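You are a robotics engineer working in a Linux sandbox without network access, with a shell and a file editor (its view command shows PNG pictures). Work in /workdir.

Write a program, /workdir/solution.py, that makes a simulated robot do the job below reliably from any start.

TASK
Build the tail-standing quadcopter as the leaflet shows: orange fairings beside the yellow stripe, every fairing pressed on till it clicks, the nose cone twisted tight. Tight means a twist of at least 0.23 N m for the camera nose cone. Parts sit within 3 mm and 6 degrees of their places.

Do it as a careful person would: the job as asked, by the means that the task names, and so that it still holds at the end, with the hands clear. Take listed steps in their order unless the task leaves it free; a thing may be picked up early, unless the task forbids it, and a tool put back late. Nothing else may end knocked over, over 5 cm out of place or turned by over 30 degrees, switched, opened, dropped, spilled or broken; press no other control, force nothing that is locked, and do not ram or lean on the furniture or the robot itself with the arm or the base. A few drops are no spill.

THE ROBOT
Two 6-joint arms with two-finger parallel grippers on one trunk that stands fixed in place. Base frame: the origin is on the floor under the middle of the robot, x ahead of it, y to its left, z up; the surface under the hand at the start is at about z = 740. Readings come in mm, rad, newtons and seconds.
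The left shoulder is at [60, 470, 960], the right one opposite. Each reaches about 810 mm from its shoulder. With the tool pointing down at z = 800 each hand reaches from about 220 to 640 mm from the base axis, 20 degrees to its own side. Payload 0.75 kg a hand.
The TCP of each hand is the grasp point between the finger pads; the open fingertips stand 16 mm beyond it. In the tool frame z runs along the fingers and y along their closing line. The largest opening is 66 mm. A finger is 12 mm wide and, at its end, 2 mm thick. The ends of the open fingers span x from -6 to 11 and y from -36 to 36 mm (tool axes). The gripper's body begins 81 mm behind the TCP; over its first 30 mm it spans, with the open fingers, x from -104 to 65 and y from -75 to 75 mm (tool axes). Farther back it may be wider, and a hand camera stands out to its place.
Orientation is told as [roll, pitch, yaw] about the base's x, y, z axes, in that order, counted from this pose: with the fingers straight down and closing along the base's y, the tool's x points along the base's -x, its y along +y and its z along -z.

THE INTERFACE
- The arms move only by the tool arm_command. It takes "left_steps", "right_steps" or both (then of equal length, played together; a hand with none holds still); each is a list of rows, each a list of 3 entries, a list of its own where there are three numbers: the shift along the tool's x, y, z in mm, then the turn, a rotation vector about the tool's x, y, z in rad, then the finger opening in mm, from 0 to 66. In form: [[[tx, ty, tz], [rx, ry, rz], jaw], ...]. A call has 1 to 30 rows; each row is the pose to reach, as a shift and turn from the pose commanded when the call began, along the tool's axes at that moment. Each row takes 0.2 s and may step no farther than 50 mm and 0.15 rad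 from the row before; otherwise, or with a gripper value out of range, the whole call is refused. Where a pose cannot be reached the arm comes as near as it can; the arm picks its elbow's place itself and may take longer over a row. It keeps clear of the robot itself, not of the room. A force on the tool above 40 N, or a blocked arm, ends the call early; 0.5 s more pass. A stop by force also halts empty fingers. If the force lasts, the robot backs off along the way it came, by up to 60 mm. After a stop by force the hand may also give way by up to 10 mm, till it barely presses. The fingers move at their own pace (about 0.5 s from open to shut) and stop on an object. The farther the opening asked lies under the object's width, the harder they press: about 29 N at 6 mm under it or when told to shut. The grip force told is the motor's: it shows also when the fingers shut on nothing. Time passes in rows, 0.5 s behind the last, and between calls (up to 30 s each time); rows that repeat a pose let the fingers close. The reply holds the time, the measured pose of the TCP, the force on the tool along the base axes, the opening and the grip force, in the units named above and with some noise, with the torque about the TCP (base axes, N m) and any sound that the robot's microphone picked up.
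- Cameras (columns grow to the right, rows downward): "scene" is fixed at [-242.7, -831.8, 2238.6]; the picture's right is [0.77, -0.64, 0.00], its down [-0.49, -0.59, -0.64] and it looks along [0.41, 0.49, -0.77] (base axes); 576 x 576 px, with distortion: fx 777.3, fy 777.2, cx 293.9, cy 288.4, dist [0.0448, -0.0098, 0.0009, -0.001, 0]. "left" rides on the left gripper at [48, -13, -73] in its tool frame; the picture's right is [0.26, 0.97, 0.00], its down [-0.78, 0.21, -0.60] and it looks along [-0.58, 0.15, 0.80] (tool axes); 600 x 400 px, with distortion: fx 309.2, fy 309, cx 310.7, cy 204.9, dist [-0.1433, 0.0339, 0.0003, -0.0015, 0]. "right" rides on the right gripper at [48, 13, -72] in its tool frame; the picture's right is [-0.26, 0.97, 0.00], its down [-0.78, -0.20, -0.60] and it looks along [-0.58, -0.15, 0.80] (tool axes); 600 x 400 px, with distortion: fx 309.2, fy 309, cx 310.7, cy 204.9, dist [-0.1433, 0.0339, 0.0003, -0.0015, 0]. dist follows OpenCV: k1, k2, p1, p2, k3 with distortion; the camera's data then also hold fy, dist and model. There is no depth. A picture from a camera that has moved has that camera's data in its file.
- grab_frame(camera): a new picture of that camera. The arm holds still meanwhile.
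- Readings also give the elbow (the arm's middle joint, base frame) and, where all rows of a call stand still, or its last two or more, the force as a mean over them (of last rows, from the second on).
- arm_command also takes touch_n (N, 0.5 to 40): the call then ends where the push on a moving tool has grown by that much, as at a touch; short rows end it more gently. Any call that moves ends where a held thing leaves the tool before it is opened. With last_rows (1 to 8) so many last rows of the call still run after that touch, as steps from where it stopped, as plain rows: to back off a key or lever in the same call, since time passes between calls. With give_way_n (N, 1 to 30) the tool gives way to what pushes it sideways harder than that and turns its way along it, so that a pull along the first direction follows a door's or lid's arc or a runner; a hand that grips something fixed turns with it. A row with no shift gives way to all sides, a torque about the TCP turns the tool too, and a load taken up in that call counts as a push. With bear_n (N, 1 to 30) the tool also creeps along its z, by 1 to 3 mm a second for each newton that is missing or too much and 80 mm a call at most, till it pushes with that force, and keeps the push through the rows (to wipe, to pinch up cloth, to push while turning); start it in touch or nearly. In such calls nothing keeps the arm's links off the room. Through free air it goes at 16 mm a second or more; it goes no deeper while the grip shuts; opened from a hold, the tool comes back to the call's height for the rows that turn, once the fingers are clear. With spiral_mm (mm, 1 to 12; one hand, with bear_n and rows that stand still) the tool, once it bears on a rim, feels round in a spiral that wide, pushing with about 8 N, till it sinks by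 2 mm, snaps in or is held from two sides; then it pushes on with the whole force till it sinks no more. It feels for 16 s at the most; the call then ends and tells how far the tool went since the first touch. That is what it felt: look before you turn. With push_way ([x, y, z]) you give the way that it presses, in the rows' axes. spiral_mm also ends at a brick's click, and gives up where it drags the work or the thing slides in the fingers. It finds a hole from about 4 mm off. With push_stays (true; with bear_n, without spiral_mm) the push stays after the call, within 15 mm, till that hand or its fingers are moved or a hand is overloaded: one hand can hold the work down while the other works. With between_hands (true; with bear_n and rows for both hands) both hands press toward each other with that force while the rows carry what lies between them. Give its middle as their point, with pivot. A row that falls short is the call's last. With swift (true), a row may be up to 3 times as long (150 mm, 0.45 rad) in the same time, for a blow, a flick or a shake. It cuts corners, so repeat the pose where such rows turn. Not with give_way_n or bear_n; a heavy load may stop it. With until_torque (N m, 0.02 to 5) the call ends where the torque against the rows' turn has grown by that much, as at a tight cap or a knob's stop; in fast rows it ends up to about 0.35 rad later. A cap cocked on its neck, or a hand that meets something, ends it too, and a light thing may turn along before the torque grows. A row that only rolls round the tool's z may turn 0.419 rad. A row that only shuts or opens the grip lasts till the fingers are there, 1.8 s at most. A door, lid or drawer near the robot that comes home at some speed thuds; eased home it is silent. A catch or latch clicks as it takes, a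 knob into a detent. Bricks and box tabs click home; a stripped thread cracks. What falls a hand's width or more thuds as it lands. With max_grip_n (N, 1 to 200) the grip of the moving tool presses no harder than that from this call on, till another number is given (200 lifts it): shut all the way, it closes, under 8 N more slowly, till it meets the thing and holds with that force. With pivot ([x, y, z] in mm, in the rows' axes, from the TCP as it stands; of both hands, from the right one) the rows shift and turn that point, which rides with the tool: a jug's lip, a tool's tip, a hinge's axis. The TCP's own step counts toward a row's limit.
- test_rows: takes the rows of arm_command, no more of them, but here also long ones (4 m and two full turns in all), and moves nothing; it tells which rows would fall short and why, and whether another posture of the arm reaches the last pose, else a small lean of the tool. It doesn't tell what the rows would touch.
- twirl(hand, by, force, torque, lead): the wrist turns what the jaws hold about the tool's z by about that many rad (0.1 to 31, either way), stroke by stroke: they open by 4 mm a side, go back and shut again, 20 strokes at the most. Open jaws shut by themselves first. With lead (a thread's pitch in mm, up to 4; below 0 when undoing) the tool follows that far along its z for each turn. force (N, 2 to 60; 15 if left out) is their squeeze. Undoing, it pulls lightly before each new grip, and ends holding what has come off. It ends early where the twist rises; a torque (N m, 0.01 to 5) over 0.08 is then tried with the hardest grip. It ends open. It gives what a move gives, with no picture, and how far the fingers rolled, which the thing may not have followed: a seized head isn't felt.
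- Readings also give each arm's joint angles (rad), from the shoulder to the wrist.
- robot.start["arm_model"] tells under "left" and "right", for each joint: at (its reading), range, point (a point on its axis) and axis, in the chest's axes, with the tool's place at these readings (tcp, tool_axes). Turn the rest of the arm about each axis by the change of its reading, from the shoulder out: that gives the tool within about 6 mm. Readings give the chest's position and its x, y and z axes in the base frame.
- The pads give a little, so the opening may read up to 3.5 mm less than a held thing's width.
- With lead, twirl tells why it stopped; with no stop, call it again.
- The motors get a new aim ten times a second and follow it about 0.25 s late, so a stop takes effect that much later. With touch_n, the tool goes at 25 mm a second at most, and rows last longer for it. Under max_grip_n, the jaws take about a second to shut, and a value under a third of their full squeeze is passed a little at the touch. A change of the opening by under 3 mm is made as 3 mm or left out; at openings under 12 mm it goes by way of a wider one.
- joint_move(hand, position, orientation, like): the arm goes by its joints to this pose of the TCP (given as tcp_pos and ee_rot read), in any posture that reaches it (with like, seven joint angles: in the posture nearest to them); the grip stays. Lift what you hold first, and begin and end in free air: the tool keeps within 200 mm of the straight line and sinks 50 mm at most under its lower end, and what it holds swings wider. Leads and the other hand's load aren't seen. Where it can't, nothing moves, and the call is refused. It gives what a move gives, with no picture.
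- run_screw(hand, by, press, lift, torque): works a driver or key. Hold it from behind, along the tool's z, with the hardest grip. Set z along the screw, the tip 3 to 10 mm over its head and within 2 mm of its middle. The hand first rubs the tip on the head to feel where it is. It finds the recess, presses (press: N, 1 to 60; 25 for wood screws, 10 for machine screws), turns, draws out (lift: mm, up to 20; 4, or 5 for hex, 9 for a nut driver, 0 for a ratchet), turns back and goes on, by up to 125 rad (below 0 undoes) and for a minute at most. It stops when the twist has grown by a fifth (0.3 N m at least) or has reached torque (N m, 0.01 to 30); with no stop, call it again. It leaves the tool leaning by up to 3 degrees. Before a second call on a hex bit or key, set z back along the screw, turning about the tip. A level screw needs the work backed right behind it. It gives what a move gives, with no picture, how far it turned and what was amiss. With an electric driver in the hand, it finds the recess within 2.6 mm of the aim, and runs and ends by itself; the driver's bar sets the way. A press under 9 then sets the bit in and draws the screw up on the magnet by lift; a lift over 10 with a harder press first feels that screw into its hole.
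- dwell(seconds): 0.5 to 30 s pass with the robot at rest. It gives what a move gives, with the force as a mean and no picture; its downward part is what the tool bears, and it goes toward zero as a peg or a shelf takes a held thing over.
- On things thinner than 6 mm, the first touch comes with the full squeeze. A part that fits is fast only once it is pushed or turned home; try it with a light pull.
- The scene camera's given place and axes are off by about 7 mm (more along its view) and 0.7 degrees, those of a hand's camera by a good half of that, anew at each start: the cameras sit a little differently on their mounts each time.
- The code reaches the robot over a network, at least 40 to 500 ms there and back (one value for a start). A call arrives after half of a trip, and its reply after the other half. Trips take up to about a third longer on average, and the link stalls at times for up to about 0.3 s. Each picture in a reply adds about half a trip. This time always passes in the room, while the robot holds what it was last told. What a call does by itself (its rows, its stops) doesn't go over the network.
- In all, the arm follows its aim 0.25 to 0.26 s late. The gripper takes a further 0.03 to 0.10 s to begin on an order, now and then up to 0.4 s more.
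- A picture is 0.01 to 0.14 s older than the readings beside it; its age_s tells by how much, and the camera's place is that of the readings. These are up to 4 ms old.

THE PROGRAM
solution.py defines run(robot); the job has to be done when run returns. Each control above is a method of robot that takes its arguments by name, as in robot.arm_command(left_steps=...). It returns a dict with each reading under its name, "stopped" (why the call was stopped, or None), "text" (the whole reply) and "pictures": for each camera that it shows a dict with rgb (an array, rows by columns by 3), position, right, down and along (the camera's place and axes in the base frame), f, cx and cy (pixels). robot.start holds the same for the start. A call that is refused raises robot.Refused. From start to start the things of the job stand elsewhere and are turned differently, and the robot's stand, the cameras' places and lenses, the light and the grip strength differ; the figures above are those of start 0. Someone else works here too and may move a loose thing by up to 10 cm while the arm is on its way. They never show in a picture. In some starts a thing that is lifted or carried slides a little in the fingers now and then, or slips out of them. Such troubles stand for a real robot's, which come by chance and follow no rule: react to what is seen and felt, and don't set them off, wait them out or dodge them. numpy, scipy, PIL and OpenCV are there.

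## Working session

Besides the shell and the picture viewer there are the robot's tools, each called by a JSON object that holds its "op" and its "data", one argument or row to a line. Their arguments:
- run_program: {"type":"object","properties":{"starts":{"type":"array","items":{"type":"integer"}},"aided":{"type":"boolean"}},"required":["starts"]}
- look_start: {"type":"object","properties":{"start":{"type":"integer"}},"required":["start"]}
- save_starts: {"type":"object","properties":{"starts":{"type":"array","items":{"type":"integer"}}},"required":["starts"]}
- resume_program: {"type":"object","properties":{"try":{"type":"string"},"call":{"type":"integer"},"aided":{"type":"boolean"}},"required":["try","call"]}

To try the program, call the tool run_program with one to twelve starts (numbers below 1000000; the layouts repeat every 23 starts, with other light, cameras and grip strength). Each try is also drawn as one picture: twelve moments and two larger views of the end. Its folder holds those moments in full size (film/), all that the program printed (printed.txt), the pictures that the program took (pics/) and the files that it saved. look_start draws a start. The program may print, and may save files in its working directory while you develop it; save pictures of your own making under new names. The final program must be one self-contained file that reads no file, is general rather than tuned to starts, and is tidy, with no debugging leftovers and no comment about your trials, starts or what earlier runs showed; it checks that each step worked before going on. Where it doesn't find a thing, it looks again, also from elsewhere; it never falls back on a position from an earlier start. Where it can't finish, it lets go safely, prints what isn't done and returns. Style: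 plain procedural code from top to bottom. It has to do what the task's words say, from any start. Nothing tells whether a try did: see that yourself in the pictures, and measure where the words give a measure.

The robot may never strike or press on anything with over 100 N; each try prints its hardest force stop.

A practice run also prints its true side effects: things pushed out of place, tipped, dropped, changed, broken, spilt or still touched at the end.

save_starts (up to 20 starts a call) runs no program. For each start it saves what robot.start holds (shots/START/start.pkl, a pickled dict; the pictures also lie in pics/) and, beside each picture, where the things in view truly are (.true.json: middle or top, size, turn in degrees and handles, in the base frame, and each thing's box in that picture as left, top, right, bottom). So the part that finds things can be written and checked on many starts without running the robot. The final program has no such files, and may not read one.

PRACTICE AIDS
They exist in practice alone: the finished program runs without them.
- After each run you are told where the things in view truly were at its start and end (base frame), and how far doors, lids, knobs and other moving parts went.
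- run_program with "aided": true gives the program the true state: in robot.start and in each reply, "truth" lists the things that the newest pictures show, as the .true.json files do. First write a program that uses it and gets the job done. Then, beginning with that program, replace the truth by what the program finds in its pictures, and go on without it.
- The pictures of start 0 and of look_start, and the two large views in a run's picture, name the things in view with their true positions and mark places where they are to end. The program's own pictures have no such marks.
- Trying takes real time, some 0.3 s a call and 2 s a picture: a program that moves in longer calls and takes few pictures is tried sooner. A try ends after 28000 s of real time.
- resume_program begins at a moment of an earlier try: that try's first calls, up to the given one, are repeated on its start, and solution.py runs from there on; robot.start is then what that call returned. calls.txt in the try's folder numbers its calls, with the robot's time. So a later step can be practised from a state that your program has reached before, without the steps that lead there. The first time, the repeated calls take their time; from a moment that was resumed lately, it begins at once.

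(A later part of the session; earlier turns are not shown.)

```bash
cd /workdir && cat src/task.py
```

```text
# ---------------------------------------------------------------- taking and fitting one part

def holding(hand):
    held = arms[hand]['held']
    return bool(held) and 0.6 * held['grasp']['width'] < arms[hand]['width'] < held['grasp']['width'] + 4


def slid_poses(view, shape, grip, others):
    """The few best fitting poses, in the tool's frame, that a part may have slid to between the fingers."""
    poses = [pose(TIP, Ry(tilt)) @ pose(-TIP) @ grip for tilt in np.arange(-1.5, 1.51, 0.05)]
    return scan(view, shape, poses, np.array([(x, 0, z) for x in range(-18, 19) for z in range(-18, 19)]), others)


def regard_held(hand):
    """Measure how the held part sits in the fingers. Gives the picture."""
    view, thing, tool = look(hand), arms[hand]['held'], tool_pose(hand)
    shape, grip = KINDS[thing['kind']]['shape'], thing['grip']
    local = dict(view, T=inv(tool) @ view['T'])
    others = [(body, inv(tool) @ T) for body, T in bodies_but(thing)]
    spread = spread_about(TIP, grip, [1.5, 0.6, 1.5, 0.015, 0.05, 0.015])
    best = match([local], shape, grip, spread, others, (9, 7, 5, 4, 3, 2, 1.5))
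    if best['share'] < 0.85 * thing['clear']:
        slid = [match([local], shape, start, spread, others, (6, 4, 3, 2, 1.5)) for start in slid_poses(local, shape, grip, others)]
        best = max([best] + [fit for fit in slid if fit['count'] > 1.2 * best['count'] + 10], key=lambda fit: fit['count'] * fit['share'])
    note('held', thing['kind'], gap(inv(grip) @ best['T'], pose()), best['share'], best['count'])
    if best['share'] > 0.3:
        thing.update(grip=best['T'], T=tool @ best['T'], clear=best['share'])
    return view


def withdraw(hand):
    start = tool_pose(hand)
    for _ in range(2):
        if glide(hand, backed(start, LOOK_BACK), 15.0):
            break


def let_go(hand, opening):
    """Open the fingers and draw them back."""
    relax(hand)
    arms[hand]['held'] = None
    set_jaw(hand, opening)
    withdraw(hand)


def give_up_lost(hand):
    """The part has left the fingers: get clear and look for it."""
    thing, spot = arms[hand]['held'], tool_pose(hand)[:3, 3]
    note('LOST', thing['kind'], spot)
    let_go(hand, thing['grasp']['openings'][1])
    forget(thing)
    observe(look(hand))
    seek(thing['kind'], spot)


def sighted(hand, thing):
    """Take a picture of the thing that the hand is about to grip. Tells whether it was measured in it."""
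    view = look(hand)
    thing['clarity'] = 0.0
    if thing['seat'] is None or thing['seat'][0] == 'stand':
        observe(view)
    if thing['seat'] and remeasure(view, thing) is False and not thing['done']:
        forget(thing)
    if not is_known(thing) or thing.get('view') is not view:
        return False
    if thing['seat'] is None:
        reconsider(view, thing)
    if thing['kind'] == 'cone' and not thing['done'] and not is_lying(thing['T']):
        face_cone(view, thing)
    return True


def grasp_pose(thing, grasp):
    return (levelled(thing['T']) if thing['seat'] else thing['T']) @ grasp['T']


def approach(hand, thing, grasp, opening):
    """Bring the open fingers around a part, looking at it twice on the way. Tells whether they got there."""
    planned = thing['T']
    q = joints_for(hand, backed(grasp_pose(thing, grasp), LOOK_BACK), 603.0)
    arms[hand]['jaw'] = 66.0
    if q is None or not (take_turn(hand) and travel(hand, q)):
        return False
    for distance in (40, 0):
        if not (sighted(hand, thing) or (distance == 0 and is_known(thing))):
            note('not sighted', thing['kind'])
            break
        goal, moved = grasp_pose(thing, grasp), gap(thing['T'], planned)
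        cost = station_cost(hand, goal, 8, opening, grasp['width'], surroundings(thing), slack=1.5)
        if np.linalg.norm(moved[:3]) > 25 or np.linalg.norm(moved[3:]) > 0.35 or cost == np.inf:
            note('replan', thing['kind'], moved, cost)
            break
        arms[hand]['jaw'] = opening
        if not glide(hand, backed(goal, distance) if distance else raised(goal, 5)):
            break
        if not distance and hover(hand, goal, TIP, lambda miss, k: np.abs(miss).max() < 1.1 + 0.2 * k, 5, 5.0):
            return True
    withdraw(hand)
    return False


def squeezed(grip, kind, point):
    """A part's pose in the tool's frame after the shutting fingers have centred it and squared its flat faces."""
    if kind in ('wing', 'battery'):
        face = grip[:3, np.abs(grip[1, :2]).argmax()]
        grip = pose(TIP, turn(np.cross(face * np.sign(face[1]), [0, 1, 0]))) @ pose(-TIP) @ grip
    return pose((0, -apply(grip, point)[1], 0)) @ grip


def pick(move):
    """Grip a part and lift it clear. Tells whether it is held."""
    hand, thing, grasp = move['hand'], move['thing'], move['grasp']
    depth = depth_of(thing)
    if not approach(hand, thing, grasp, move['opening']):
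        return False
    grip = squeezed(inv(tool_pose(hand)) @ thing['T'], thing['kind'], grasp['point'])
    set_jaw(hand, 0)
    note('gripped', thing['kind'], hand, arms[hand]['width'], world['reply'][hand + '_grasp_force'])
    if abs(arms[hand]['width'] - grasp['width']) > 4:
        let_go(hand, move['opening'])
        observe(look(hand))
        return False
    thing.update(grasp=grasp, grip=grip, seat=('hand', hand), clear=0.7, done=False)
    arms[hand]['held'] = thing
    glide(hand, raised(tool_pose(hand), depth + 22), 5.0)
    if holding(hand):
        regard_held(hand)
    return holding(hand)


def tool_for(hand, seat, spin, height):
    """The tool pose that puts the held part at a height above its place in a seat, turned about its own axis by spin."""
    return raised(seat_pose(seat) @ pose(R=Rz(spin)), height) @ inv(arms[hand]['held']['grip'])


def foot_of(hand):
    thing = arms[hand]['held']
    return apply(tool_pose(hand) @ thing['grip'], FEET[thing['kind']])


def foot_offset(hand, seat):
    """From the place of the held part's foot in the seat to where it is."""
    return foot_of(hand) - apply(seat_pose(seat), FEET[arms[hand]['held']['kind']])


def regard_seat(hand, seat):
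    """Measure the held part and, in the same picture, what it is to go into. Gives the picture."""
    view = regard_held(hand)
    if seat[0] in ('slot', 'bay', 'nose'):
        remeasure_fuselage(view)
    elif seat[0] in BEARERS:
        remeasure(view, bearer_of(seat))
    else:
        observe(view)
    return view


def station_for(hand, seat, solids):
    """Cost, turn and opening for placing the held part as it now sits in the fingers."""
    thing, (rim, _, free) = arms[hand]['held'], SEATS[seat[0]]
    grasp = dict(thing['grasp'], T=inv(thing['grip']))
    return best_station(hand, thing['kind'], raised(seat_pose(seat), free), grasp, rim - free + 6, solids, 0.3, 0.7)


def placeable(hand, seat, spin, opening):
    thing, (rim, _, free) = arms[hand]['held'], SEATS[seat[0]]
    solids = surroundings(thing)
    if seat[0] == 'table' and gaps(balls_in(KINDS[thing['kind']]['shape'], seat_pose(seat)), solids).min() < 10:
        return False
    return station_cost(hand, tool_for(hand, seat, spin, free), rim - free + 3, opening, arms[hand]['width'], solids, slack=2.0) < np.inf


def come_over(hand, seat):
    """Carry the held part to where the camera sees it over a seat. Gives the turn and the opening for placing it, or None."""
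    for _ in range(3):
        cost, spin, opening = station_for(hand, seat, surroundings(arms[hand]['held']))
        if cost == np.inf:
            note('no station')
            return None
        q = joints_for(hand, within_reach(hand, backed(tool_for(hand, seat, spin, CLEAR_HEIGHTS[seat[0]]), 42)), 603.0)
        if q is None or not travel(hand, q) or not holding(hand):
            return None
        regard_seat(hand, seat)
        if not seat_exists(seat):
            return None
        if placeable(hand, seat, spin, opening):
            return spin, opening
        note('not placeable')
    return None


def rise_clear(hand, seat):
    """Lift the held part straight up, as far as it is lower than where it may be moved sideways over a seat."""
    lack = CLEAR_HEIGHTS[seat[0]] - foot_offset(hand, seat)[2]
    return lack < 0 or glide(hand, raised(tool_pose(hand), lack), 4.0)


def descend(hand, seat, height, step):
    """Lower the held part step by step to a height above its place. Gives how far it lags if it is held up, else 0."""
    expected = foot_offset(hand, seat)[2]
    while foot_offset(hand, seat)[2] > height + 0.7:
        depth = min(step, foot_offset(hand, seat)[2] - height + 1)
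        expected -= depth
        if not ease(hand, (0, 0, -depth)):
            break
        if foot_offset(hand, seat)[2] - expected > 4.5:
            return foot_offset(hand, seat)[2] - expected
    return 0.0


def lined_up(miss, tries):
    """Whether a foot that hovers over a seat is well aimed at it, has dipped into it already, or is held up above it."""
    return miss[2] < -5 or (np.hypot(*miss[:2]) < 0.45 + 0.06 * tries and miss[2] < 3) or (miss[2] > 6 and tries > 0)


def enter(hand, seat, spin, opening):
    """Bring the held part's foot into the mouth of a seat, trying around if it lands on the rim. Tells whether it is in.

    A fairing all but touches the wing's tip, so it comes down a little farther out."""
    thing = arms[hand]['held']
    rim, inside, _ = SEATS[seat[0]]
    outward, rise = (3.5, 6.0) if seat[0] == 'cap' else (0.0, 10.0)
    shy = pose(outward * unit((seat_pose(seat) - world['fuselage'])[:3, 3] * [1, 1, 0]))
    spot, high = 0, True
    world['entered'].add(seat)
    for _ in range(10):
        if high and not (rise_clear(hand, seat) and glide(hand, shy @ tool_for(hand, seat, spin, CLEAR_HEIGHTS[seat[0]]))):
            return False
        aside = 0.5 * np.sqrt(spot) * np.array([np.cos(2.4 * spot), np.sin(2.4 * spot), 0])
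        goal = pose(aside) @ tool_for(hand, seat, spin, rim + 3)
        if glide(hand, raised(shy @ goal if high else goal, rise - 1)):
            if hover(hand, goal, apply(thing['grip'], FEET[thing['kind']]), lined_up, 8, rise):
                descend(hand, seat, inside - 1, 8.0)
        if not holding(hand):
            return False
        regard_seat(hand, seat)
        if not seat_exists(seat):
            return False
        miss = foot_offset(hand, seat)
        note('probe', seat, spot, miss @ seat_pose(seat)[:3, :3], world['reply'][hand + '_wrist_force'])
        if miss[2] < inside and np.hypot(*miss[:2]) < (5 if seat[0] in ('ring', 'stand') else 3):
            return True
        spot, high = spot + (np.hypot(*(miss - aside)[:2]) < 0.9), miss[2] > rim + 6
        glide(hand, raised(tool_pose(hand), max(rim + 4 - miss[2], 3)), 4.0)
        if not placeable(hand, seat, spin, opening):
            note('not placeable')
            break
    return False


def centre_ring(hand, k):
    """A wing has play in its slot, and a motor passes between the jig's posts only with the ring brought to their middle."""
    across = world['jig'][:3, :3] @ Rz(world['stripe'] + DIAGONALS[k])[:, 1]
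    for _ in range(6):
        off = (foot_of(hand) - world['jig'][:3, 3]) @ across
        note('ring off', off)
        if abs(off) < 1.3 or not ease(hand, -np.clip(off, -3, 3) * across):
            break
        regard_held(hand)
    wing = thing_at('slot', k)
    wing['T'] = turned(wing['T'], bearing(apply(inv(wing['T']), foot_of(hand))))


def lead_down(hand, seat, opening):
    """Lead the part on down, a wing or the battery as far as the fingers have good room. Tells whether it may be let go."""
    arm, free = arms[hand], SEATS[seat[0]][2]
    solids, home = surroundings(arm['held']), raised(tool_pose(hand), -foot_offset(hand, seat)[2])
    height = free
    if seat[0] in ('slot', 'bay'):
        limit = station_cost(hand, raised(home, free), 0, opening, arm['width'], solids) + 0.5
        while height > 4 and station_cost(hand, raised(home, height - 8), 0, opening, arm['width'], solids) < limit:
            height -= 4
    for _ in range(3):
        if seat[0] == 'ring':
            centre_ring(hand, seat[1])
        lag = descend(hand, seat, height, 12.0)
        if foot_offset(hand, seat)[2] < free + 2.5:
            return True
        note('held up', foot_offset(hand, seat), lag)
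        if not (lag and holding(hand) and ease(hand, (0, 0, lag))):
            break
    return False


def has_snapped():
    return 'snap' in world['heard'] or 'click' in world['heard']


def press(hand):
    """Push the held fairing down, ever harder, till it is heard to snap on. Tells whether it did."""
    base, point = arms[hand]['aim'].copy(), arms[hand]['held']['grip'][:3, 3]
    for force in (12, 18, 23, 28, 32):
        if has_snapped() or not bear(hand, force, point, base):
            break
        note('press', force, world['heard'][:30], world['reply'][hand + '_wrist_force'])
    relax(hand)
    return has_snapped()


def set_down(hand, seat, spin, opening):
    """Stand or lay the held part on the table and look how it came to rest."""
    thing = arms[hand]['held']
    if not (glide(hand, tool_for(hand, seat, spin, 15)) and glide(hand, tool_for(hand, seat, spin, 4), 3.0)
            and ease(hand, (0, 0, -foot_offset(hand, seat)[2] - 2))):
        return False
    thing.update(T=tool_pose(hand) @ thing['grip'] @ pose(R=Rz(-spin)), seat=None)
    thing['T'] = flattened(thing)
    let_go(hand, opening)
    observe(look(hand))
    return True


def fit_in(hand, seat, spin, opening):
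    """Put the held part into a seat, let go and check that it is home."""
    thing = arms[hand]['held']
    world['heard'] = ''
    if not (enter(hand, seat, spin, opening) and lead_down(hand, seat, opening) and (seat[0] != 'cap' or press(hand))):
        if holding(hand) and seat_exists(seat):
            rise_clear(hand, seat)
        return False
    note('release', seat, foot_offset(hand, seat))
    thing.update(T=raised(seat_pose(seat) @ pose(R=Rz(spin)), 3 * (seat[0] == 'nose')), seat=seat)
    let_go(hand, opening)
    view = inspect(hand, thing, look(hand))
    if view and thing['kind'] == 'cone':
        find_lens(view, thing)
    thing['done'] = seat[0] == 'cap' or is_home(thing)
    if view is None and seat[0] != 'cap':
        forget(thing)
    note('fitted', seat, view is not None, thing['done'], gap(thing['T'], seat_pose(seat)))
    return True


def place(hand, seat):
    """Carry the held part to a seat and leave it there. Tells whether it was let go."""
    station = come_over(hand, seat)
    return station is not None and (set_down if seat[0] == 'table' else fit_in)(hand, seat, *station)


def set_aside(hand):
    """Put the held part in the nearest free place: upright or, failing that, as it hangs in the fingers."""
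    thing, tool = arms[hand]['held'], tool_pose(hand)
    solids, best = surroundings(thing), (np.inf, None)
    for rest in (None, resting(KINDS[thing['kind']]['shape'], (tool @ thing['grip'])[2, :3])):
        for stop, cost in stopovers(thing['kind'], rest, solids):
            cost += np.linalg.norm((seat_pose(stop) - tool)[:3, 3]) / 300
            if cost < best[0]:
                best = min(best, (cost + station_for(hand, stop, solids)[0], stop), key=lambda entry: entry[0])
        if best[1]:
            note('set aside', best[1], best[0])
            place(hand, best[1])
            return


def carry_out(move):
    """Make one move. Whatever goes wrong, the hand ends empty and the list of things is up to date."""
    hand, thing = move['hand'], move['thing']
    note('MOVE', thing['kind'], hand, move['seat'], move['cost'], np.degrees(np.arccos(-move['grasp']['T'][2, 2])), thing['T'][:3, 3])
    if not (pick(move) and place(hand, move['seat'])):
        thing['misses'].append(move['hold'])
    for _ in range(3):
        if holding(hand):
            set_aside(hand)
    if arms[hand]['held']:
        give_up_lost(hand)


# ---------------------------------------------------------------- twisting the nose cone

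TIGHT_TWIST, SURE_TWIST, THREAD_DROP, CONE_WIDTH = 0.45, 0.72, 2.0, 54.5


def plan_stroke(cone):
    """The hand, first grasp and length of the best clockwise stroke that the cone can be given."""
    solids, step, best = surroundings(cone), np.pi / 36, (-np.inf, None)
    for hand, lean in itertools.product(HANDS, (33, 40, 46, 52)):
        start = bearing(cone['T'][:3, 3] - arms[hand]['shoulder']) - bearing(cone['T'][:3, 0]) + 14 * step
        grasps = pinch((0, 0, 19), start - np.arange(29) * step, [lean], CONE_WIDTH, (66, 66))
        costs = [station_cost(hand, grasp_pose(cone, grasp), 10, 66, CONE_WIDTH, solids) for grasp in grasps]
        for first, count in itertools.product(range(17), range(4, 13)):
            worth = 0.5 * count - max(costs[first:first + count + 1])
            if worth > best[0]:
                best = worth, (hand, grasps[first], count * step)
    return best[1]


def stroke(hand, cone, length):
    """Shut the fingers on the cone and turn it clockwise till it resists. Gives the greatest twist that was felt."""
    set_jaw(hand, 0)
    start, axis, twist = tool_pose(hand), cone['T'][:3, 3], 0.0
    angles = np.arange(0.04, length, 0.04)
    path = [joints_for(hand, pose(axis - [0, 0, THREAD_DROP * angle], Rz(-angle)) @ pose(-axis) @ start, 604.5) for angle in angles]
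    aims = aims_for(hand, list(itertools.takewhile(lambda q: q is not None, path)), arms[hand]['q'])
    while aims and twist < SURE_TWIST and abs(arms[hand]['width'] - CONE_WIDTH) < 4:
        count = 1 if twist > TIGHT_TWIST else 2
        if not play(hand, aims[:count], hold=2):
            break
        aims, twist = aims[count:], max(twist, world['reply'][hand + '_moment'][2])
        note('twist', np.degrees(gap(tool_pose(hand), start)[5]), world['reply'][hand + '_moment'][2], world['heard'][:30])
    cone['T'] = turned(cone['T'], gap(tool_pose(hand), start)[5])
    let_go(hand, 66)
    return twist


def tighten(cone):
    """Twist the cone stroke by stroke till it stops against a twist well over the one that is asked. Tells whether it did."""
    for _ in range(8):
        plan = plan_stroke(cone)
        if plan is None:
            return False
        hand, grasp, length = plan
        if approach(hand, cone, grasp, 66):
            before = cone['T']
            twist = stroke(hand, cone, length)
            if inspect(hand, cone, look(hand)) is None:
                return False
            note('stroke', hand, twist, np.degrees(bearing((inv(world['fuselage']) @ cone['T'])[:3, 0])), cone['T'][2, 3] - world['jig'][2, 3])
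            if twist > SURE_TWIST or (twist > TIGHT_TWIST and abs(gap(cone['T'], before)[5]) < 0.1):
                return True
    return False


# ---------------------------------------------------------------- the job

MOST_MISSES = 8


def daring(plan, *things):
    """The move that a plan gives with the usual room around the hand or, failing that, with less."""
    for slack in (0.0, 1.2, 2.4, 4.0):
        world['slack'] = slack
        move = plan(*things)
        if move:
            return move
    world['slack'] = 0.0
    return None


def make_room():
    """Before anything is built, set the parts in the open that the quadcopter would shut in."""
    for _ in range(8):
        world['slack'] = 0.0
        thing = shut_in_part()
        move = thing and daring(plan_clearing, thing)
        if not move:
            return
        carry_out(move)


def open_steps():
    return [(kind, seat) for kind, seat in steps() if not (thing_at(*seat) and thing_at(*seat)['done'])]


def plan_filling(things, seat):
    kind = things[0]['kind']
    placing = placings(kind, seat, holds_for(kind, 'standing'), surroundings(thing_at(*seat)), 0.3)
    return placing and (plan_move(things, seat, placing) or plan_clearing(things[0]))


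def plan_step(kind, seat):
    """The next move toward filling a seat, or None. Parts that have fallen over are stood up first."""
    for thing in loose_parts():
        move = is_lying(thing['T']) and len(thing['misses']) < MOST_MISSES and daring(plan_clearing, thing)
        if move:
            return move
    filled_seats = [earlier for _, earlier in steps()[:steps().index((kind, seat))]]
    spare = [thing for thing in things_of(kind) if thing['seat'] not in filled_seats and not is_lying(thing['T'])]
    spare = [thing for thing in spare if thing['seat'] == seat] or spare
    spare = [thing for thing in spare if len(thing['misses']) < MOST_MISSES]
    near = [thing for thing in loose_parts() if np.linalg.norm((thing['T'] - seat_pose(seat))[:2, 3]) < 150]
    return spare and (daring(plan_filling, spare, seat) or cheapest_move(map(plan_clearing, near)))


def advance(kind, seat):
    """Make one move toward filling a seat. Tells whether there is hope for it."""
    move = plan_step(kind, seat)
    if move:
        carry_out(move)
        return True
    lacking = missing(kind)
    seek(kind, world['jig'][:3, 3])
    return missing(kind) < lacking


def build():
    """Do the leaflet's steps in their order. Gives a list of what isn't done."""
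    make_room()
    for _ in range(70):
        if not (open_steps() and advance(*open_steps()[0])):
            break
        stage()
    if open_steps():
        return ['%s in %s %d' % (kind, *seat) for kind, seat in open_steps()]
    return [] if tighten(thing_at('nose', 0)) else ['twisting the nose cone tight']
```

```bash
cd /workdir && cat src/full.py src/dbg.py src/head.py mk.sh; cat p1.py; (time B=0 python3 p1.py 0 1 2 3 4 5 6 7 8 9 10 11) > /tmp/p1a.txt 2>&1 & (time B=0 python3 p1.py 12 13 14 15 16 17 18 19 20 21 22) > /tmp/p1b.txt 2>&1 & sleep 1
```

```text
class Late(Exception): pass
_play = play
def play(*a, **k):
    if world['reply']['clock'] > CAP: raise Late
    return _play(*a, **k)
CAP = 2400
@guarded
def run(robot):
    try:
        if not get_ready(Spy(robot)): return print('not ready')
        stage()
        print('undone', build())
        park('left'); park('right')
    except Late: print('late', len(open_steps()))

import pickle, time, copy, os, sys
np.set_printoptions(suppress=True, precision=2, linewidth=200)
LOG = dict(calls=[], pics=[]); T0 = time.time()
def slim(r): return {k: v for k, v in r.items() if k not in ('pictures', 'arm_model')}
class Spy:
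    def __init__(s, robot, n0=0):
        s.r = robot; s.start = robot.start; s.Refused = robot.Refused; s.n = n0; s.truth = robot.start.get('truth')
    def __getattr__(s, name):
        f = getattr(s.r, name)
        def call(**kw):
            s.n += 1
            if LOG['pics'] and 'after' not in LOG['pics'][-1]: LOG['pics'][-1]['after'] = snapshot(True)
            t0 = time.time(); r = f(**kw); LOG['t_' + name] = LOG.get('t_' + name, 0) + time.time() - t0
            if r.get('truth'): s.truth = r['truth']
            e = dict(n=s.n, name=name, kw={k: v for k, v in kw.items() if 'steps' not in k}, r=slim(r), tag=LOG.get('tag', ''),
                     aim={h: arms[h]['aim'].copy() for h in arms if 'aim' in arms[h]})
            LOG['calls'].append(e)
            if name == 'grab_frame':
                c = kw['camera']
                LOG['pics'].append(dict(n=s.n, tag=LOG.get('tag', ''), cam=c, r=r, state=slim(world['reply']), snap=snapshot(True)))
            else:
                ex = [l for l in r['text'].split('\n') if not l.startswith(('left_', 'right_', 'chest', 'clock', 'stop')) and 'joints allow' not in l]
                if ex or r['stopped']: note('!!', (r['stopped'] or '')[:110], ' | '.join(ex)[:220])
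            return r
        return call
def snapshot(light=False):
    memo = {id(t['view']): 0 for t in world.get('things', []) + [a['held'] for a in arms.values() if a['held']] if 'view' in t}
    return copy.deepcopy(({k: v for k, v in world.items() if k not in ('robot', 'reply') and not (light and k in ('sightings', 'scene'))}, arms), memo)
def checkpoint(name):
    pickle.dump((world['robot'].n, snapshot()), open(f'cp_{name}.pkl', 'wb')); print('CP', name, world['robot'].n)
def restore(robot, path, call=None):
    import glob
    n, (w, a) = pickle.load(open(glob.glob('/workdir/runs/' + path)[0], 'rb'))
    world.clear(); world.update(w); arms.update(a); world['robot'] = Spy(robot, call or n)
    if 'left_tcp_pos' in robot.start: take_readings(robot.start)
    else: take_readings(world['robot'].dwell(seconds=0.5))
def dump():
    print('real', int(time.time() - T0), {k[2:]: int(v) for k, v in LOG.items() if k.startswith('t_')})
    open('notes.txt', 'w').write(''.join('%d %s\n' % (n, ' '.join(fmt(x) for x in a)) for n, a in LOG.get('notes', [])))
    pickle.dump(LOG['pics'], open('log.pkl', 'wb')); pickle.dump(LOG['calls'], open('calls.pkl', 'wb'))
def tag(t): LOG['tag'] = t
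def truth(name):
    t = world['robot'].truth
    t = t['things'] if isinstance(t, dict) and 'things' in t else t
    return [x for x in t if x['name'] == name]
D = np.radians
def guarded(f):
    def run(robot):
        try: f(robot)
        except Exception:
            import traceback; print(traceback.format_exc()[-1200:])
        dump()
    return run
def note(*a):
    LOG.setdefault('notes', []).append((getattr(world.get('robot'), 'n', 0), copy.deepcopy(a)))
def fmt(x):
    if isinstance(x, (float, np.floating)): return '%.2f' % x
    if isinstance(x, (np.ndarray, list)): return '[' + ' '.join(('%.1f' if abs(v) > 0.25 else '%.2f') % v for v in x) + ']'
    if isinstance(x, tuple) and len(x) == 16: return '%.0f,%.0f,%.0f,z%.1f' % (x[3], x[7], np.degrees(np.arctan2(x[4], x[0])), x[10])
    if isinstance(x, tuple): return '(' + ','.join(fmt(v) for v in x) + ')'
    return str(x)
def stage():
    take_readings(world['robot'].dwell(seconds=0.5))
    pickle.dump((world['robot'].n, snapshot()), open(f"cp_{world['robot'].n}.pkl", 'wb')); note('CP', len(open_steps()), 'open', world['reply']['clock'])
import itertools

import cv2
import numpy as np
from scipy.spatial import ConvexHull
from scipy.spatial.distance import cdist
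from scipy.spatial.transform import Rotation

#!/bin/bash
cd /workdir/src; cat head.py vision.py parts.py arm.py calib.py hand.py find.py plan.py watch.py task.py "$@" > ../solution.py; python3 -m py_compile ../solution.py
from tr import *
NM={'wing':'wing','camera nose cone':'cone','blue battery':'battery','white fairing':'white','orange fairing':'orange','motor stand':'stand','wing motor':'motor'}
use(load('020_start24')[0]); world.update(ready=True,stripe=0.0,slack=0.0)
for h in HANDS: arms[h]['errors'][:]=0; arms[h]['errors'][6]=-float(os.environ.get('B',0))
LEAF={0:(682,56,-2),2:(764,35,3),4:(689,181,11),6:(680,215,-9),8:(660,130,11),9:(739,98,9),11:(691,130,17),13:(744,263,-6),15:(688,98,-1),16:(660,181,-4),18:(647,80,1),19:(690,48,14),22:(739,230,12),1:(714,100,16),3:(705,-46,3),5:(717,168,-4),7:(715,92,6),10:(687,197,2),12:(655,120,5),14:(703,69,15),17:(682,64,15),20:(766,169,3),21:(711,227,-13)}
def layout(n):
    world['things']=[]; M=[]
    for x in truth_of(n):
        if x['name']=='striped fuselage': world['jig']=world['fuselage']=true_pose(x)
        elif x['name']=='wing motor': M.append(true_pose(x)[:3,3])
        elif x['name'] in NM: add_thing(NM[x['name']],true_pose(x))
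    if not things_of('stand'):
        add_thing('stand',pose(np.mean(M,0)-[0,0,38],Rz(bearing(M[0]-M[-1]))) if len(M)>1 else pose((400,-240,740),Rz(1.5)))
    for k in range(4): add_thing('motor',seat_pose(('stand',k)),('stand',k))
    if n in LEAF: add_thing('leaflet',pose((*LEAF[n][:2],740),Rz(D(LEAF[n][2]))))
def show(m): return '%s%.0f:%.1f'%(m['hand'][0],np.degrees(np.arccos(-m['grasp']['T'][2,2])),m['cost'])+('S%.1f'%world['slack'] if world['slack'] else '')
def fake(m):
    t=m['thing']
    if m['seat'] is None:
        t['T']=pose(0.75*(t['T']@m['grasp']['T'])[:3,:3]@m['grasp']['sweep'])@t['T']; return
    t['T']=seat_pose(m['seat']); t['seat']=None if m['seat'][0]=='table' else m['seat']; t['done']=True if t['seat'] else False
if __name__=='__main__':
  for n in map(int,sys.argv[1:]):
    layout(n); out=[]; t0=time.time()
    for k in range(6):
        world['slack']=0; t=shut_in_part()
        if t is None: break
        m=daring(plan_clearing,t)
        if m is None: out.append('STUCK '+t['kind']); break
        out.append('[%s: %s %s %s]'%(t['kind'],m['thing']['kind'],show(m),fmt(m['seat'][1]) if m['seat'] else 'NUDGE'+fmt((m['thing']['T']@m['grasp']['T'])[:3,:3]@m['grasp']['sweep']))); fake(m)
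    for kind,seat in steps():
        s=''
        for k in range(4):
            if thing_at(*seat): break
            m=plan_step(kind,seat)
            if not m:
                s+='FAIL' if missing(kind)==0 else 'none'; T=[t for t in things_of(kind) if not t['done']]
                t=T[0] if T else add_thing(kind,pose()); t.update(seat=seat,T=seat_pose(seat),done=True); break
            s+=show(m)+' '; fake(m)
        c=[float(x.split(':')[1].split('S')[0]) for x in s.split() if ':' in x]
        if 'FAIL' in s or 'S' in s or 'none' in s or len(c)>2 or len(c)>1 and kind not in('wing','white') or c and max(c)>(4.6 if len(c)>1 else 2.8) or os.environ.get('V'): out.append(kind[0]+str(seat[1])+' '+s.strip())
    print(n,'%.0fs'%(time.time()-t0),'|'.join(out),flush=True)
```

```bash
cd /workdir && cat src/arm.py src/hand.py
```

```text
# ---------------------------------------------------------------- the arms and their errors

HANDS = ('left', 'right')
TABLE_HEIGHT = 740.0
DOWN = np.diag([-1.0, 1.0, -1.0])
UPPER_ARM, FOREARM, HAND_LENGTH, ELBOW_OFFSET = 305.85, 300.0, 199.75, 0.19595
JOINT_SIGNS = {'left': np.array([-1, 1, 1, -1, 1, -1]), 'right': np.ones(6)}
JOINT_LOW = np.array([-2.0, -1.6, 0.0, -2.95, 0.12, -2.95])
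JOINT_HIGH = np.array([2.0, 1.215, 2.9, 2.95, 2.15, 2.95])
# Per arm: offsets of the six joints, shift and turn of its base, shift and turn of its camera on the mount.
ARM_ERRORS = np.r_[0.025, 0.008, 0.008, 0.06, 0.03, 0.04, [5, 5, 2], [0.007] * 3, [3] * 3, [0.006] * 3]

# How far the joints give, in rad per N m, and how far an aim must lead to move them when they bear no load.
GIVE = np.array([0.005, 0.003, 0.003, 0.010, 0.008, 0.015])
STICTION = np.array([0.0036, 0.0028, 0.0028, 0.002, 0.002, 0.004])

world = {}
arms = {}


def other(hand):
    return HANDS[1 - HANDS.index(hand)]


def chain(hand, q, errors=np.zeros(18)):
    """Tool pose, joint axes and points on them, for joint readings q and the given errors of the arm."""
    q = q + errors[:6]
    shoulder = arms[hand]['shoulder'] + errors[6:9]
    base = turn(errors[9:12]) @ Rz(q[0])
    forearm = base @ Ry(q[1] + q[2])
    rolled = forearm @ Rz(q[3])
    R = rolled @ Ry(q[4]) @ Rz(q[5])
    elbow = shoulder + base @ Ry(q[1] + ELBOW_OFFSET)[:, 2] * UPPER_ARM
    wrist = elbow + forearm[:, 2] * FOREARM
    axes = np.array([base[:, 2], base[:, 1], base[:, 1], forearm[:, 2], rolled[:, 1], R[:, 2]])
    return pose(wrist + R[:, 2] * HAND_LENGTH, R), axes, np.array([shoulder, shoulder, elbow, wrist, wrist, wrist])


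def turn_slopes(axes, points, place):
    """Nudges of a pose at place, one column for a unit turn about each axis."""
    return np.vstack([np.cross(axes, place - points).T, axes.T])


def tool_at(hand, q):
    return chain(hand, q, arms[hand]['errors'])[0]


def tool_pose(hand):
    return tool_at(hand, arms[hand]['q'])


def camera_mount(hand):
    return nudged(arms[hand]['mount'], arms[hand]['errors'][12:])


def camera_slopes(hand, q, place):
    """Nudges of a pose at place that rides with the camera, one column for each error of the arm."""
    tool, axes, points = chain(hand, q, arms[hand]['errors'])
    eye = (tool @ camera_mount(hand))[:3, 3]
    shifts = np.eye(6)[:, :3]
    return np.hstack([turn_slopes(axes, points, place), shifts, turn_slopes(np.eye(3), points[0], place),
                      shifts @ tool[:3, :3], turn_slopes(tool[:3, :3].T, eye, place)])


def joints_for(hand, T, reach=601.0):
    """Joint readings that put the true tool at T, or None."""
    errors = arms[hand]['errors']
    T = inv(pose(arms[hand]['shoulder'] + errors[6:9], turn(errors[9:12]))) @ T
    wrist = T[:3, 3] - HAND_LENGTH * T[:3, 2]
    span = np.linalg.norm(wrist)
    if not 200 < span < reach:
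        return None
    bend = np.arccos((span ** 2 - UPPER_ARM ** 2 - FOREARM ** 2) / (2 * UPPER_ARM * FOREARM))
    rise = np.arctan2(np.hypot(*wrist[:2]), wrist[2]) - np.arctan2(FOREARM * np.sin(bend), UPPER_ARM + FOREARM * np.cos(bend))
    base = np.arctan2(wrist[1], wrist[0])
    M = (Rz(base) @ Ry(rise + bend)).T @ T[:3, :3]
    q = np.array([base, rise - ELBOW_OFFSET, bend + ELBOW_OFFSET, np.arctan2(M[1, 2], M[0, 2]),
                  np.arccos(np.clip(M[2, 2], -1, 1)), np.arctan2(M[2, 1], -M[2, 0])]) - errors[:6]
    return q if np.all((q > JOINT_LOW) & (q < JOINT_HIGH)) else None


def leaning(heading, lean, roll=0.0):
    """Tool axes with the fingers leaning from the vertical toward the heading."""
    return Rz(heading) @ Ry(-lean) @ DOWN @ Rz(roll)


def read_pose(hand, reply):
    return pose(reply[hand + '_tcp_pos'], Rotation.from_euler('xyz', reply[hand + '_ee_rot']).as_matrix() @ DOWN)


def take_readings(reply):
    """Keep the reply; the coarse joint readings are sharpened by the finer reading of the tool's pose."""
    world['reply'] = reply
    scale = np.repeat([1 / 0.12, 1 / 0.001], 3)
    for hand in HANDS:
        q = np.delete(reply[hand + '_joint angles'], 2) * JOINT_SIGNS[hand]
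        T, axes, points = chain(hand, q)
        J = turn_slopes(axes, points, T[:3, 3]) * scale[:, None]
        arms[hand]['q'] = q + np.linalg.solve(J.T @ J + np.eye(6) / 0.0015 ** 2, J.T @ (gap(read_pose(hand, reply), T) * scale))
        arms[hand]['width'] = reply[hand + '_gripper_width']
    return reply


def begin(robot):
    start = robot.start
    world.clear()
    world.update(robot=robot, sightings=[], things=[], heard='', ready=False, slack=0.0, entered=set())
    world['jig'] = world['first_jig'] = pose((0, 0, TABLE_HEIGHT))
    for hand in HANDS:
        arms[hand] = dict(shoulder=np.round(np.add(start['chest position'], start['arm_model'][hand]['point'][1])),
                          mount=inv(read_pose(hand, start)) @ make_view(start['pictures'][hand])['told'],
                          errors=np.zeros(18), jaw=66.0, held=None, adrift=True)
    take_readings(start)
    for hand in HANDS:
        arms[hand]['aim'] = arms[hand]['q'].copy()


# ---------------------------------------------------------------- moving

def rows_between(hand, first, last, pace):
    """Joint vectors from first to last, so close that each makes a row."""
    for count in itertools.count(1):
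        path = [first + (last - first) * k / count for k in range(count + 1)]
        poses = [chain(hand, q)[0] for q in path]
        steps = np.array([gap(b, a) for a, b in zip(poses, poses[1:])])
        longest = max(np.linalg.norm(steps[:, :3], axis=1).max() / pace, np.linalg.norm(steps[:, 3:], axis=1).max() / 0.14)
        if longest <= 1 and np.abs(last - first).max() / count < 0.2:
            return path[1:]


def play(hand, aims, pace=45.0, hold=0):
    """Lead the arm's aim through these joint vectors. Tells whether all rows ran."""
    arm = arms[hand]
    if arm['adrift']:
        settle(hand)
    path = [q for a, b in zip([arm['aim']] + list(aims), aims) for q in rows_between(hand, a, b, pace)]
    path += path[-1:] * hold
    for first in range(0, len(path), 28):
        part = path[first:first + 28]
        back = inv(chain(hand, arm['aim'])[0])
        steps = [back @ chain(hand, q)[0] for q in part]
        rows = [[S[:3, 3].tolist(), turn_of(S[:3, :3]).tolist(), float(arm['jaw'])] for S in steps]
        reply = take_readings(world['robot'].arm_command(**{hand + '_steps': rows}))
        world['heard'] += reply['text'].partition('heard')[2]
        arm['aim'] = part[-1]
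        if reply['stopped'] or 'approached as far as' in reply['text']:
            arm.update(aim=arm['q'] + dead_band(hand, arm['q'])[0], adrift=True)
            return False
    return True


def settle(hand):
    """Make the arm's aim known again after a call that ended early: a move by the joints sets it outright."""
    arm, robot = arms[hand], world['robot']
    arm.update(aim=arm['q'] + dead_band(hand, arm['q'])[0], adrift=False)
    T = chain(hand, arm['aim'])[0]
    try:
        take_readings(robot.joint_move(hand=hand, position=T[:3, 3].tolist(),
                                       orientation=Rotation.from_matrix(T[:3, :3] @ DOWN).as_euler('xyz').tolist(),
                                       like=np.insert(arm['aim'] * JOINT_SIGNS[hand], 2, 0).tolist()))
    except robot.Refused:
        arm['aim'] = arm['q'].copy()


def dead_band(hand, q):
    """Middle and half width of the range of aims, counted from q, in which sag and friction keep the joints at q."""
    tool, axes, points = chain(hand, q)
    loads = ((7.85, (points[0] + points[2]) / 2, 2), (7.16, (points[2] + points[3]) / 2, 3), (7.06, apply(tool, [-15, 0, -105]), 6))
    torque = sum(-weight / 1000 * turn_slopes(axes, points, place)[2] * (np.arange(6) < joints) for weight, place, joints in loads)
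    return -GIVE * torque, STICTION + 0.0015 * np.abs(torque)


def aims_for(hand, path, start):
    """Aims that lead the joints along the path by as much as sag and friction hold them back."""
    aims, at = [], start
    for q in path:
        way = np.sign(q - at) * (np.abs(q - at) > 0.0006)
        middle, half = dead_band(hand, q)
        aims.append(q + middle + way * half)
        at = np.where(way != 0, q, at)
    return aims


def drive(hand, path, pace=45.0, hold=1):
    return play(hand, aims_for(hand, path, arms[hand]['q']), pace, hold)


def within_reach(hand, T, reach=602.0):
    """T, drawn level toward the shoulder as far as the arm's length demands."""
    wrist = T[:3, 3] - HAND_LENGTH * T[:3, 2] - arms[hand]['shoulder'] - arms[hand]['errors'][6:9]
    excess = np.hypot(*wrist[:2]) - np.sqrt(max(reach ** 2 - wrist[2] ** 2, 0))
    return pose(-max(excess, 0) * unit(wrist * [1, 1, 0])) @ T


def straight(hand, first, last, step=12.0):
    """Joint vectors along the straight way between two tool poses, or None where part of it is out of reach."""
    way = gap(last, first)
    count = int(max(np.linalg.norm(way[:3]) / step, np.linalg.norm(way[3:]) / 0.1)) + 1
    path = [joints_for(hand, within_reach(hand, nudged(first, way * k / count), 603.5), 604.0) for k in range(1, count + 1)]
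    return None if any(q is None for q in path) else path


def glide(hand, goal, step=12.0, hold=1):
    path = straight(hand, tool_pose(hand), goal, step)
    return path is not None and drive(hand, path, hold=hold)


def hover(hand, goal, point, good, tries, rise=10.0):
    """Come down onto the goal over and over, each time allowing for the last miss, till a point of the tool misses it
    by so little that good(miss, tries so far) holds. Tells whether it came near.

    Every joint arrives moving, and the same way each time, so that its friction acts alike."""
    arm = arms[hand]
    q, over = joints_for(hand, goal, 604.0), joints_for(hand, within_reach(hand, raised(goal, rise), 604.0), 604.5)
    if q is None or over is None:
        return False
    tool, axes, points = chain(hand, q, arm['errors'])
    J = turn_slopes(axes, points, apply(tool, point))
    back = np.where(np.linalg.solve(J, np.eye(6)[2]) < 0, -1, 1) * np.maximum(np.abs(over - q), [0.005, 0.005, 0.006, 0.012, 0.012, 0.012])
    aims = aims_for(hand, [over] + [q + share * back for share in (1, 0.6, 0.35, 0.15, 0)], q)
    trim = np.zeros(6)
    for k in range(tries):
        if not play(hand, [aims[n] + trim for n in (0, 0, 1, 1, 2, 3, 4, 5)], hold=2):
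            return False
        miss = apply(tool_pose(hand), point) - apply(goal, point)
        if good(miss, k):
            break
        trim -= J[:3].T @ np.linalg.solve(J[:3] @ J[:3].T + 30.0 ** 2 * np.eye(3), np.clip(miss, -3, 3) * [0.6, 0.6, 0.4])
    note('hover', k + 1, miss)
    return np.hypot(*miss[:2]) < 3 and miss[2] < 6


def ease(hand, shift):
    """Go on by a small shift from where the tool is, keeping the lead that the joints have."""
    arm = arms[hand]
    start = tool_pose(hand)
    path = straight(hand, start, pose(shift) @ start, 2.0)
    return path is not None and play(hand, [q + arm['aim'] - arm['q'] for q in path], hold=1)


def bear(hand, force, point, base, rows=3):
    """Push down on a point of the tool with a force in N, by leading the aim beyond base as far as the joints give."""
    arm = arms[hand]
    tool, axes, points = chain(hand, arm['q'])
    aim = base - GIVE * turn_slopes(axes, points, apply(tool, point))[2] * force / 1000
    return play(hand, [arm['aim'] + (aim - arm['aim']) * (k + 1) / rows for k in range(rows)], hold=2)


def relax(hand):
    """Take back whatever lead or push the aim has, so that the tool stays where it is when the fingers open."""
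    return play(hand, [arms[hand]['q'] + dead_band(hand, arms[hand]['q'])[0]], hold=1)


def set_jaw(hand, opening):
    arms[hand]['jaw'] = opening
    return play(hand, [arms[hand]['aim']], hold=3)


# ---------------------------------------------------------------- the gripper's shape

def finger_shape(side):
    """One finger in tool axes, with the inner face of its tip at y = 0."""
    shape = new_shape()
    sections = ((-1.2, 7.8, 0, 2.4, 16.7), (-13.8, 14.8, 3.3, 16.5, -17), (-20.8, 19, 5.4, 23.5, -35), (-27, 22, 7.5, 26.5, -50))
    blade = [(x, y, z) for x0, x1, y0, y1, z in sections for x in (x0, x1) for y in (y0, y1)]
    knuckle = [(18.3 + 9.6 * np.cos(a), y, -49.7 + 9.6 * np.sin(a)) for a in np.arange(12) * np.pi / 6 for y in (7, 26.5)]
    root = list(itertools.product((-38, 16), (7, 29), (-80, -46)))
    for corners in (blade, knuckle, root):
        add_hull(shape, np.array(corners) * [1, side, 1])
    return shape


FINGERS = {side: finger_shape(side) for side in (-1, 1)}


def fingers_of(hand):
    return [(FINGERS[side], tool_pose(hand) @ pose((0, side * arms[hand]['width'] / 2, 0))) for side in (-1, 1)]


def finger_free(hand, view):
    """The part of a hand camera's picture that its own fingers leave free."""
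    doubt = np.sqrt(np.diag(world['spread'])[18 * HANDS.index(hand):][12:15].max())
    return cv2.distanceTransform(1 - cover(view, fingers_of(hand)), cv2.DIST_L2, 3) > 3 + 7 * doubt


FINGER_BALLS = np.array([(x, y, z, r) for xs, y, z, r in (
    ((1, 5.5), 1.5, 14.5, 2.2), ((-1, 3, 7), 3, 9, 3.2), ((-3, 2, 7), 5, 2, 4.5), ((-5, 1, 7), 7.3, -7, 5.8),
    ((-7, 0.5, 8), 10, -17, 7.5), ((-10, 0, 9), 13, -30, 9.5), ((-16, 0, 17), 17, -47, 11.5), ((-8, 11), 17, -65, 14)) for x in xs])
PALM_BALLS = np.array([(x, y, -92, 17) for x in (-3, 11) for y in range(-60, 61, 20)]
                      + [(x, y, -82, 14) for x in (35, 52) for y in (-14, 0, 14)]
                      + [(-83, y, -115, 32) for y in (-8, 8)] + [(-45, 0, -118, 22), (-8, 0, -125, 34), (-5, 0, -160, 38), (0, 0, -200, 42)])


# The room that is wanted around each sphere of the two fingers, the palm and the arm.
MARGINS = np.repeat([6.0, 15.0, 30.0], [2 * len(FINGER_BALLS), len(PALM_BALLS), 12])
TRUNK = new_shape()
add_hull(TRUNK, list(itertools.product((-300, 200), (-700, 700), (600, 845))))


def balls_of(hand, q, width):
    """Spheres (x, y, z, radius) that cover the gripper and the arm."""
    tool, _, points = chain(hand, q, arms[hand]['errors'])
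    finger = FINGER_BALLS + [0, width / 2, 0, 0]
    balls = np.vstack([finger, finger * [1, -1, 1, 1], PALM_BALLS])
    balls[:, :3] = apply(tool, balls[:, :3])
    share = np.linspace(0.15, 1, 6)[:, None]
    links = [np.c_[points[a] + share * (points[b] - points[a]), np.full(6, radius)] for a, b, radius in ((3, 2, 42), (2, 1, 60))]
    return np.vstack([balls] + links)


def balls_in(shape, T):
    """Points at the middles and corners of a body's hulls, as spheres without size."""
    points = np.vstack([np.vstack([corners[::len(corners) // 24 + 1], middle]) for _, middle, _, corners in shape['hulls']])
    return np.c_[apply(T, points), np.zeros(len(points))]


def solids_of(bodies):
    """The planes, middles and radii of the bodies' hulls, in the base frame."""
    hulls = [(planes @ inv(T), apply(T, middle), radius) for shape, T in bodies for planes, middle, radius, _ in shape['hulls']]
    planes, middles, radii = zip(*hulls)
    return planes, np.array(middles), np.array(radii)


def gaps(balls, solids, enough=30.0):
    """How far each sphere is from the nearest solid, or enough."""
    planes, middles, radii = solids
    least = np.full(len(balls), enough)
    for k in np.flatnonzero((cdist(balls[:, :3], middles) - balls[:, 3:] - radii < enough).any(0)):
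        least = np.minimum(least, (balls[:, :3] @ planes[k][:, :3].T + planes[k][:, 3]).max(1) - balls[:, 3])
    return least
```

```bash
cd /workdir && sleep 240; cat /tmp/p1a.txt /tmp/p1b.txt; grep -h "ring off" runs/03[3-6]*/notes.txt | wc -l; for r in runs/03[4-6]*; do echo $r $(grep "ring off" $r/notes.txt | awk '{printf "%s:%s ", $1, $4}'); done
```

```text
0 20s m0 l56:3.1
1 18s 
2 22s o2 r40:6.2
3 17s w3 l61:3.4|w0 r12:6.7 l56:4.1
4 17s 
5 17s 
6 20s [battery: battery r51:3.9 295,120,30,z1.0]
7 18s 
8 20s c0 r40:3.1 r33:0.2
9 18s 
10 19s m0 r12:3.3 l51:0.7
11 17s 

real	3m44.344s
user	3m42.490s
sys	0m0.095s
12 21s w0 r51:3.3|c0 r56:5.5 r33:0.2
13 20s m0 r12:3.3 l51:0.7
14 17s 
15 34s [white: battery r24:0.3 295,0,30,z1.0]|[orange: white r33:0.4 570,-480,0,z1.0]|[orange: orange r36:11.3S1.2 295,180,0,z1.0]
16 22s c0 r62:11.3 r33:0.3
17 17s [white: white r24:2.6 295,-60,0,z1.0]|w3 l10:5.4 l61:2.8|m0 r33:2.9|w0 l56:4.4
18 16s c0 r56:3.7
19 17s m0 r40:3.3 l40:0.3
20 19s m0 r12:3.3 l51:0.7
21 20s b0 r51:9.5 r33:0.2
22 22s m0 r12:3.3 l51:0.7|b0 r56:4.2 r33:0.2|c0 r46:3.5 r33:0.2

real	3m46.850s
user	3m45.108s
sys	0m0.067s
169
runs/034_start70 240:0.58 263:-3.42 265:-4.20 267:-3.86 269:-4.23 271:-4.27 273:-3.84 299:-2.43 301:-3.95 303:-2.03 305:0.14 332:1.46 334:1.52 336:0.55 364:1.04
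runs/034_start71 272:0.50 297:2.84 299:-1.77 301:-1.46 303:-1.11 339:-2.24 341:-2.22 343:-2.08 345:-0.99 369:0.25
runs/034_start72 246:-0.27 269:0.13 306:1.41 308:3.41 310:2.27 312:-0.62 333:-0.17
runs/034_start81 255:1.67 257:1.35 259:2.33 261:-0.45 285:1.12 308:0.48 332:0.38
runs/034_start84 278:-2.59 280:1.40 282:1.23 311:0.72 339:-0.83 363:1.87 365:1.72 367:1.80 369:1.70 371:0.05
runs/034_start85 232:2.27 234:-0.51 264:0.59 290:5.94 292:3.97 294:4.13 296:4.79 298:4.45 300:4.29 331:-0.55
runs/034_start86 241:-0.41 281:-4.33 283:-4.83 285:-1.96 287:-0.89 306:0.52 331:0.06
runs/034_start90 240:1.31 242:2.29 244:0.81 265:0.39 286:1.31 288:2.56 290:-0.33 309:0.79
runs/035_start100
runs/035_start92
runs/035_start96
runs/035_start97
runs/035_start98
runs/035_start99
runs/036_start101 322:2.98 324:4.22 326:4.38 328:4.72 330:4.79 332:4.74 356:6.79 358:6.41 360:3.97 362:3.69 364:4.34 366:4.36 396:6.50 398:5.51 400:3.74 402:3.60 404:4.04 406:4.23 434:4.74 436:5.38 438:3.59 440:4.60 442:4.64 444:4.48 475:4.38 477:5.80 479:4.24 481:4.47 483:4.49 485:4.83 513:4.28 515:4.63 517:4.62 519:4.78 521:5.00 523:4.67 550:3.96 552:3.88 554:2.22 556:0.21 579:-1.97 581:-1.82 583:0.19 609:0.35 637:0.00
runs/036_start102
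runs/036_start103
runs/036_start104 274:1.46 276:3.39 278:-0.79 307:-0.52 340:2.88 342:3.71 344:1.68 346:-0.10 371:1.04
runs/036_start105
runs/036_start106 295:0.92 342:0.33 378:4.55 380:2.62 382:0.68 407:0.86
runs/036_start107 439:-0.76 470:-1.24 493:0.98 519:0.82
runs/036_start108 271:2.81 273:1.88 275:-0.01 306:2.00 308:-1.57 310:-2.54 312:-0.81 335:3.02 337:1.69 339:-0.45 363:0.97
runs/036_start109 288:-0.81 311:-0.30 336:-0.11 363:0.71
runs/036_start110 251:0.64 275:-4.97 277:-2.26 279:-0.16 302:1.11 334:0.39
runs/036_start113 326:-1.57 328:0.79 354:0.77 376:-0.92 406:-0.40
runs/036_start118 242:0.11 267:2.89 269:-0.69 292:-0.00 320:-0.40grep: runs/036_start103/notes.txt: No such file or directory
```

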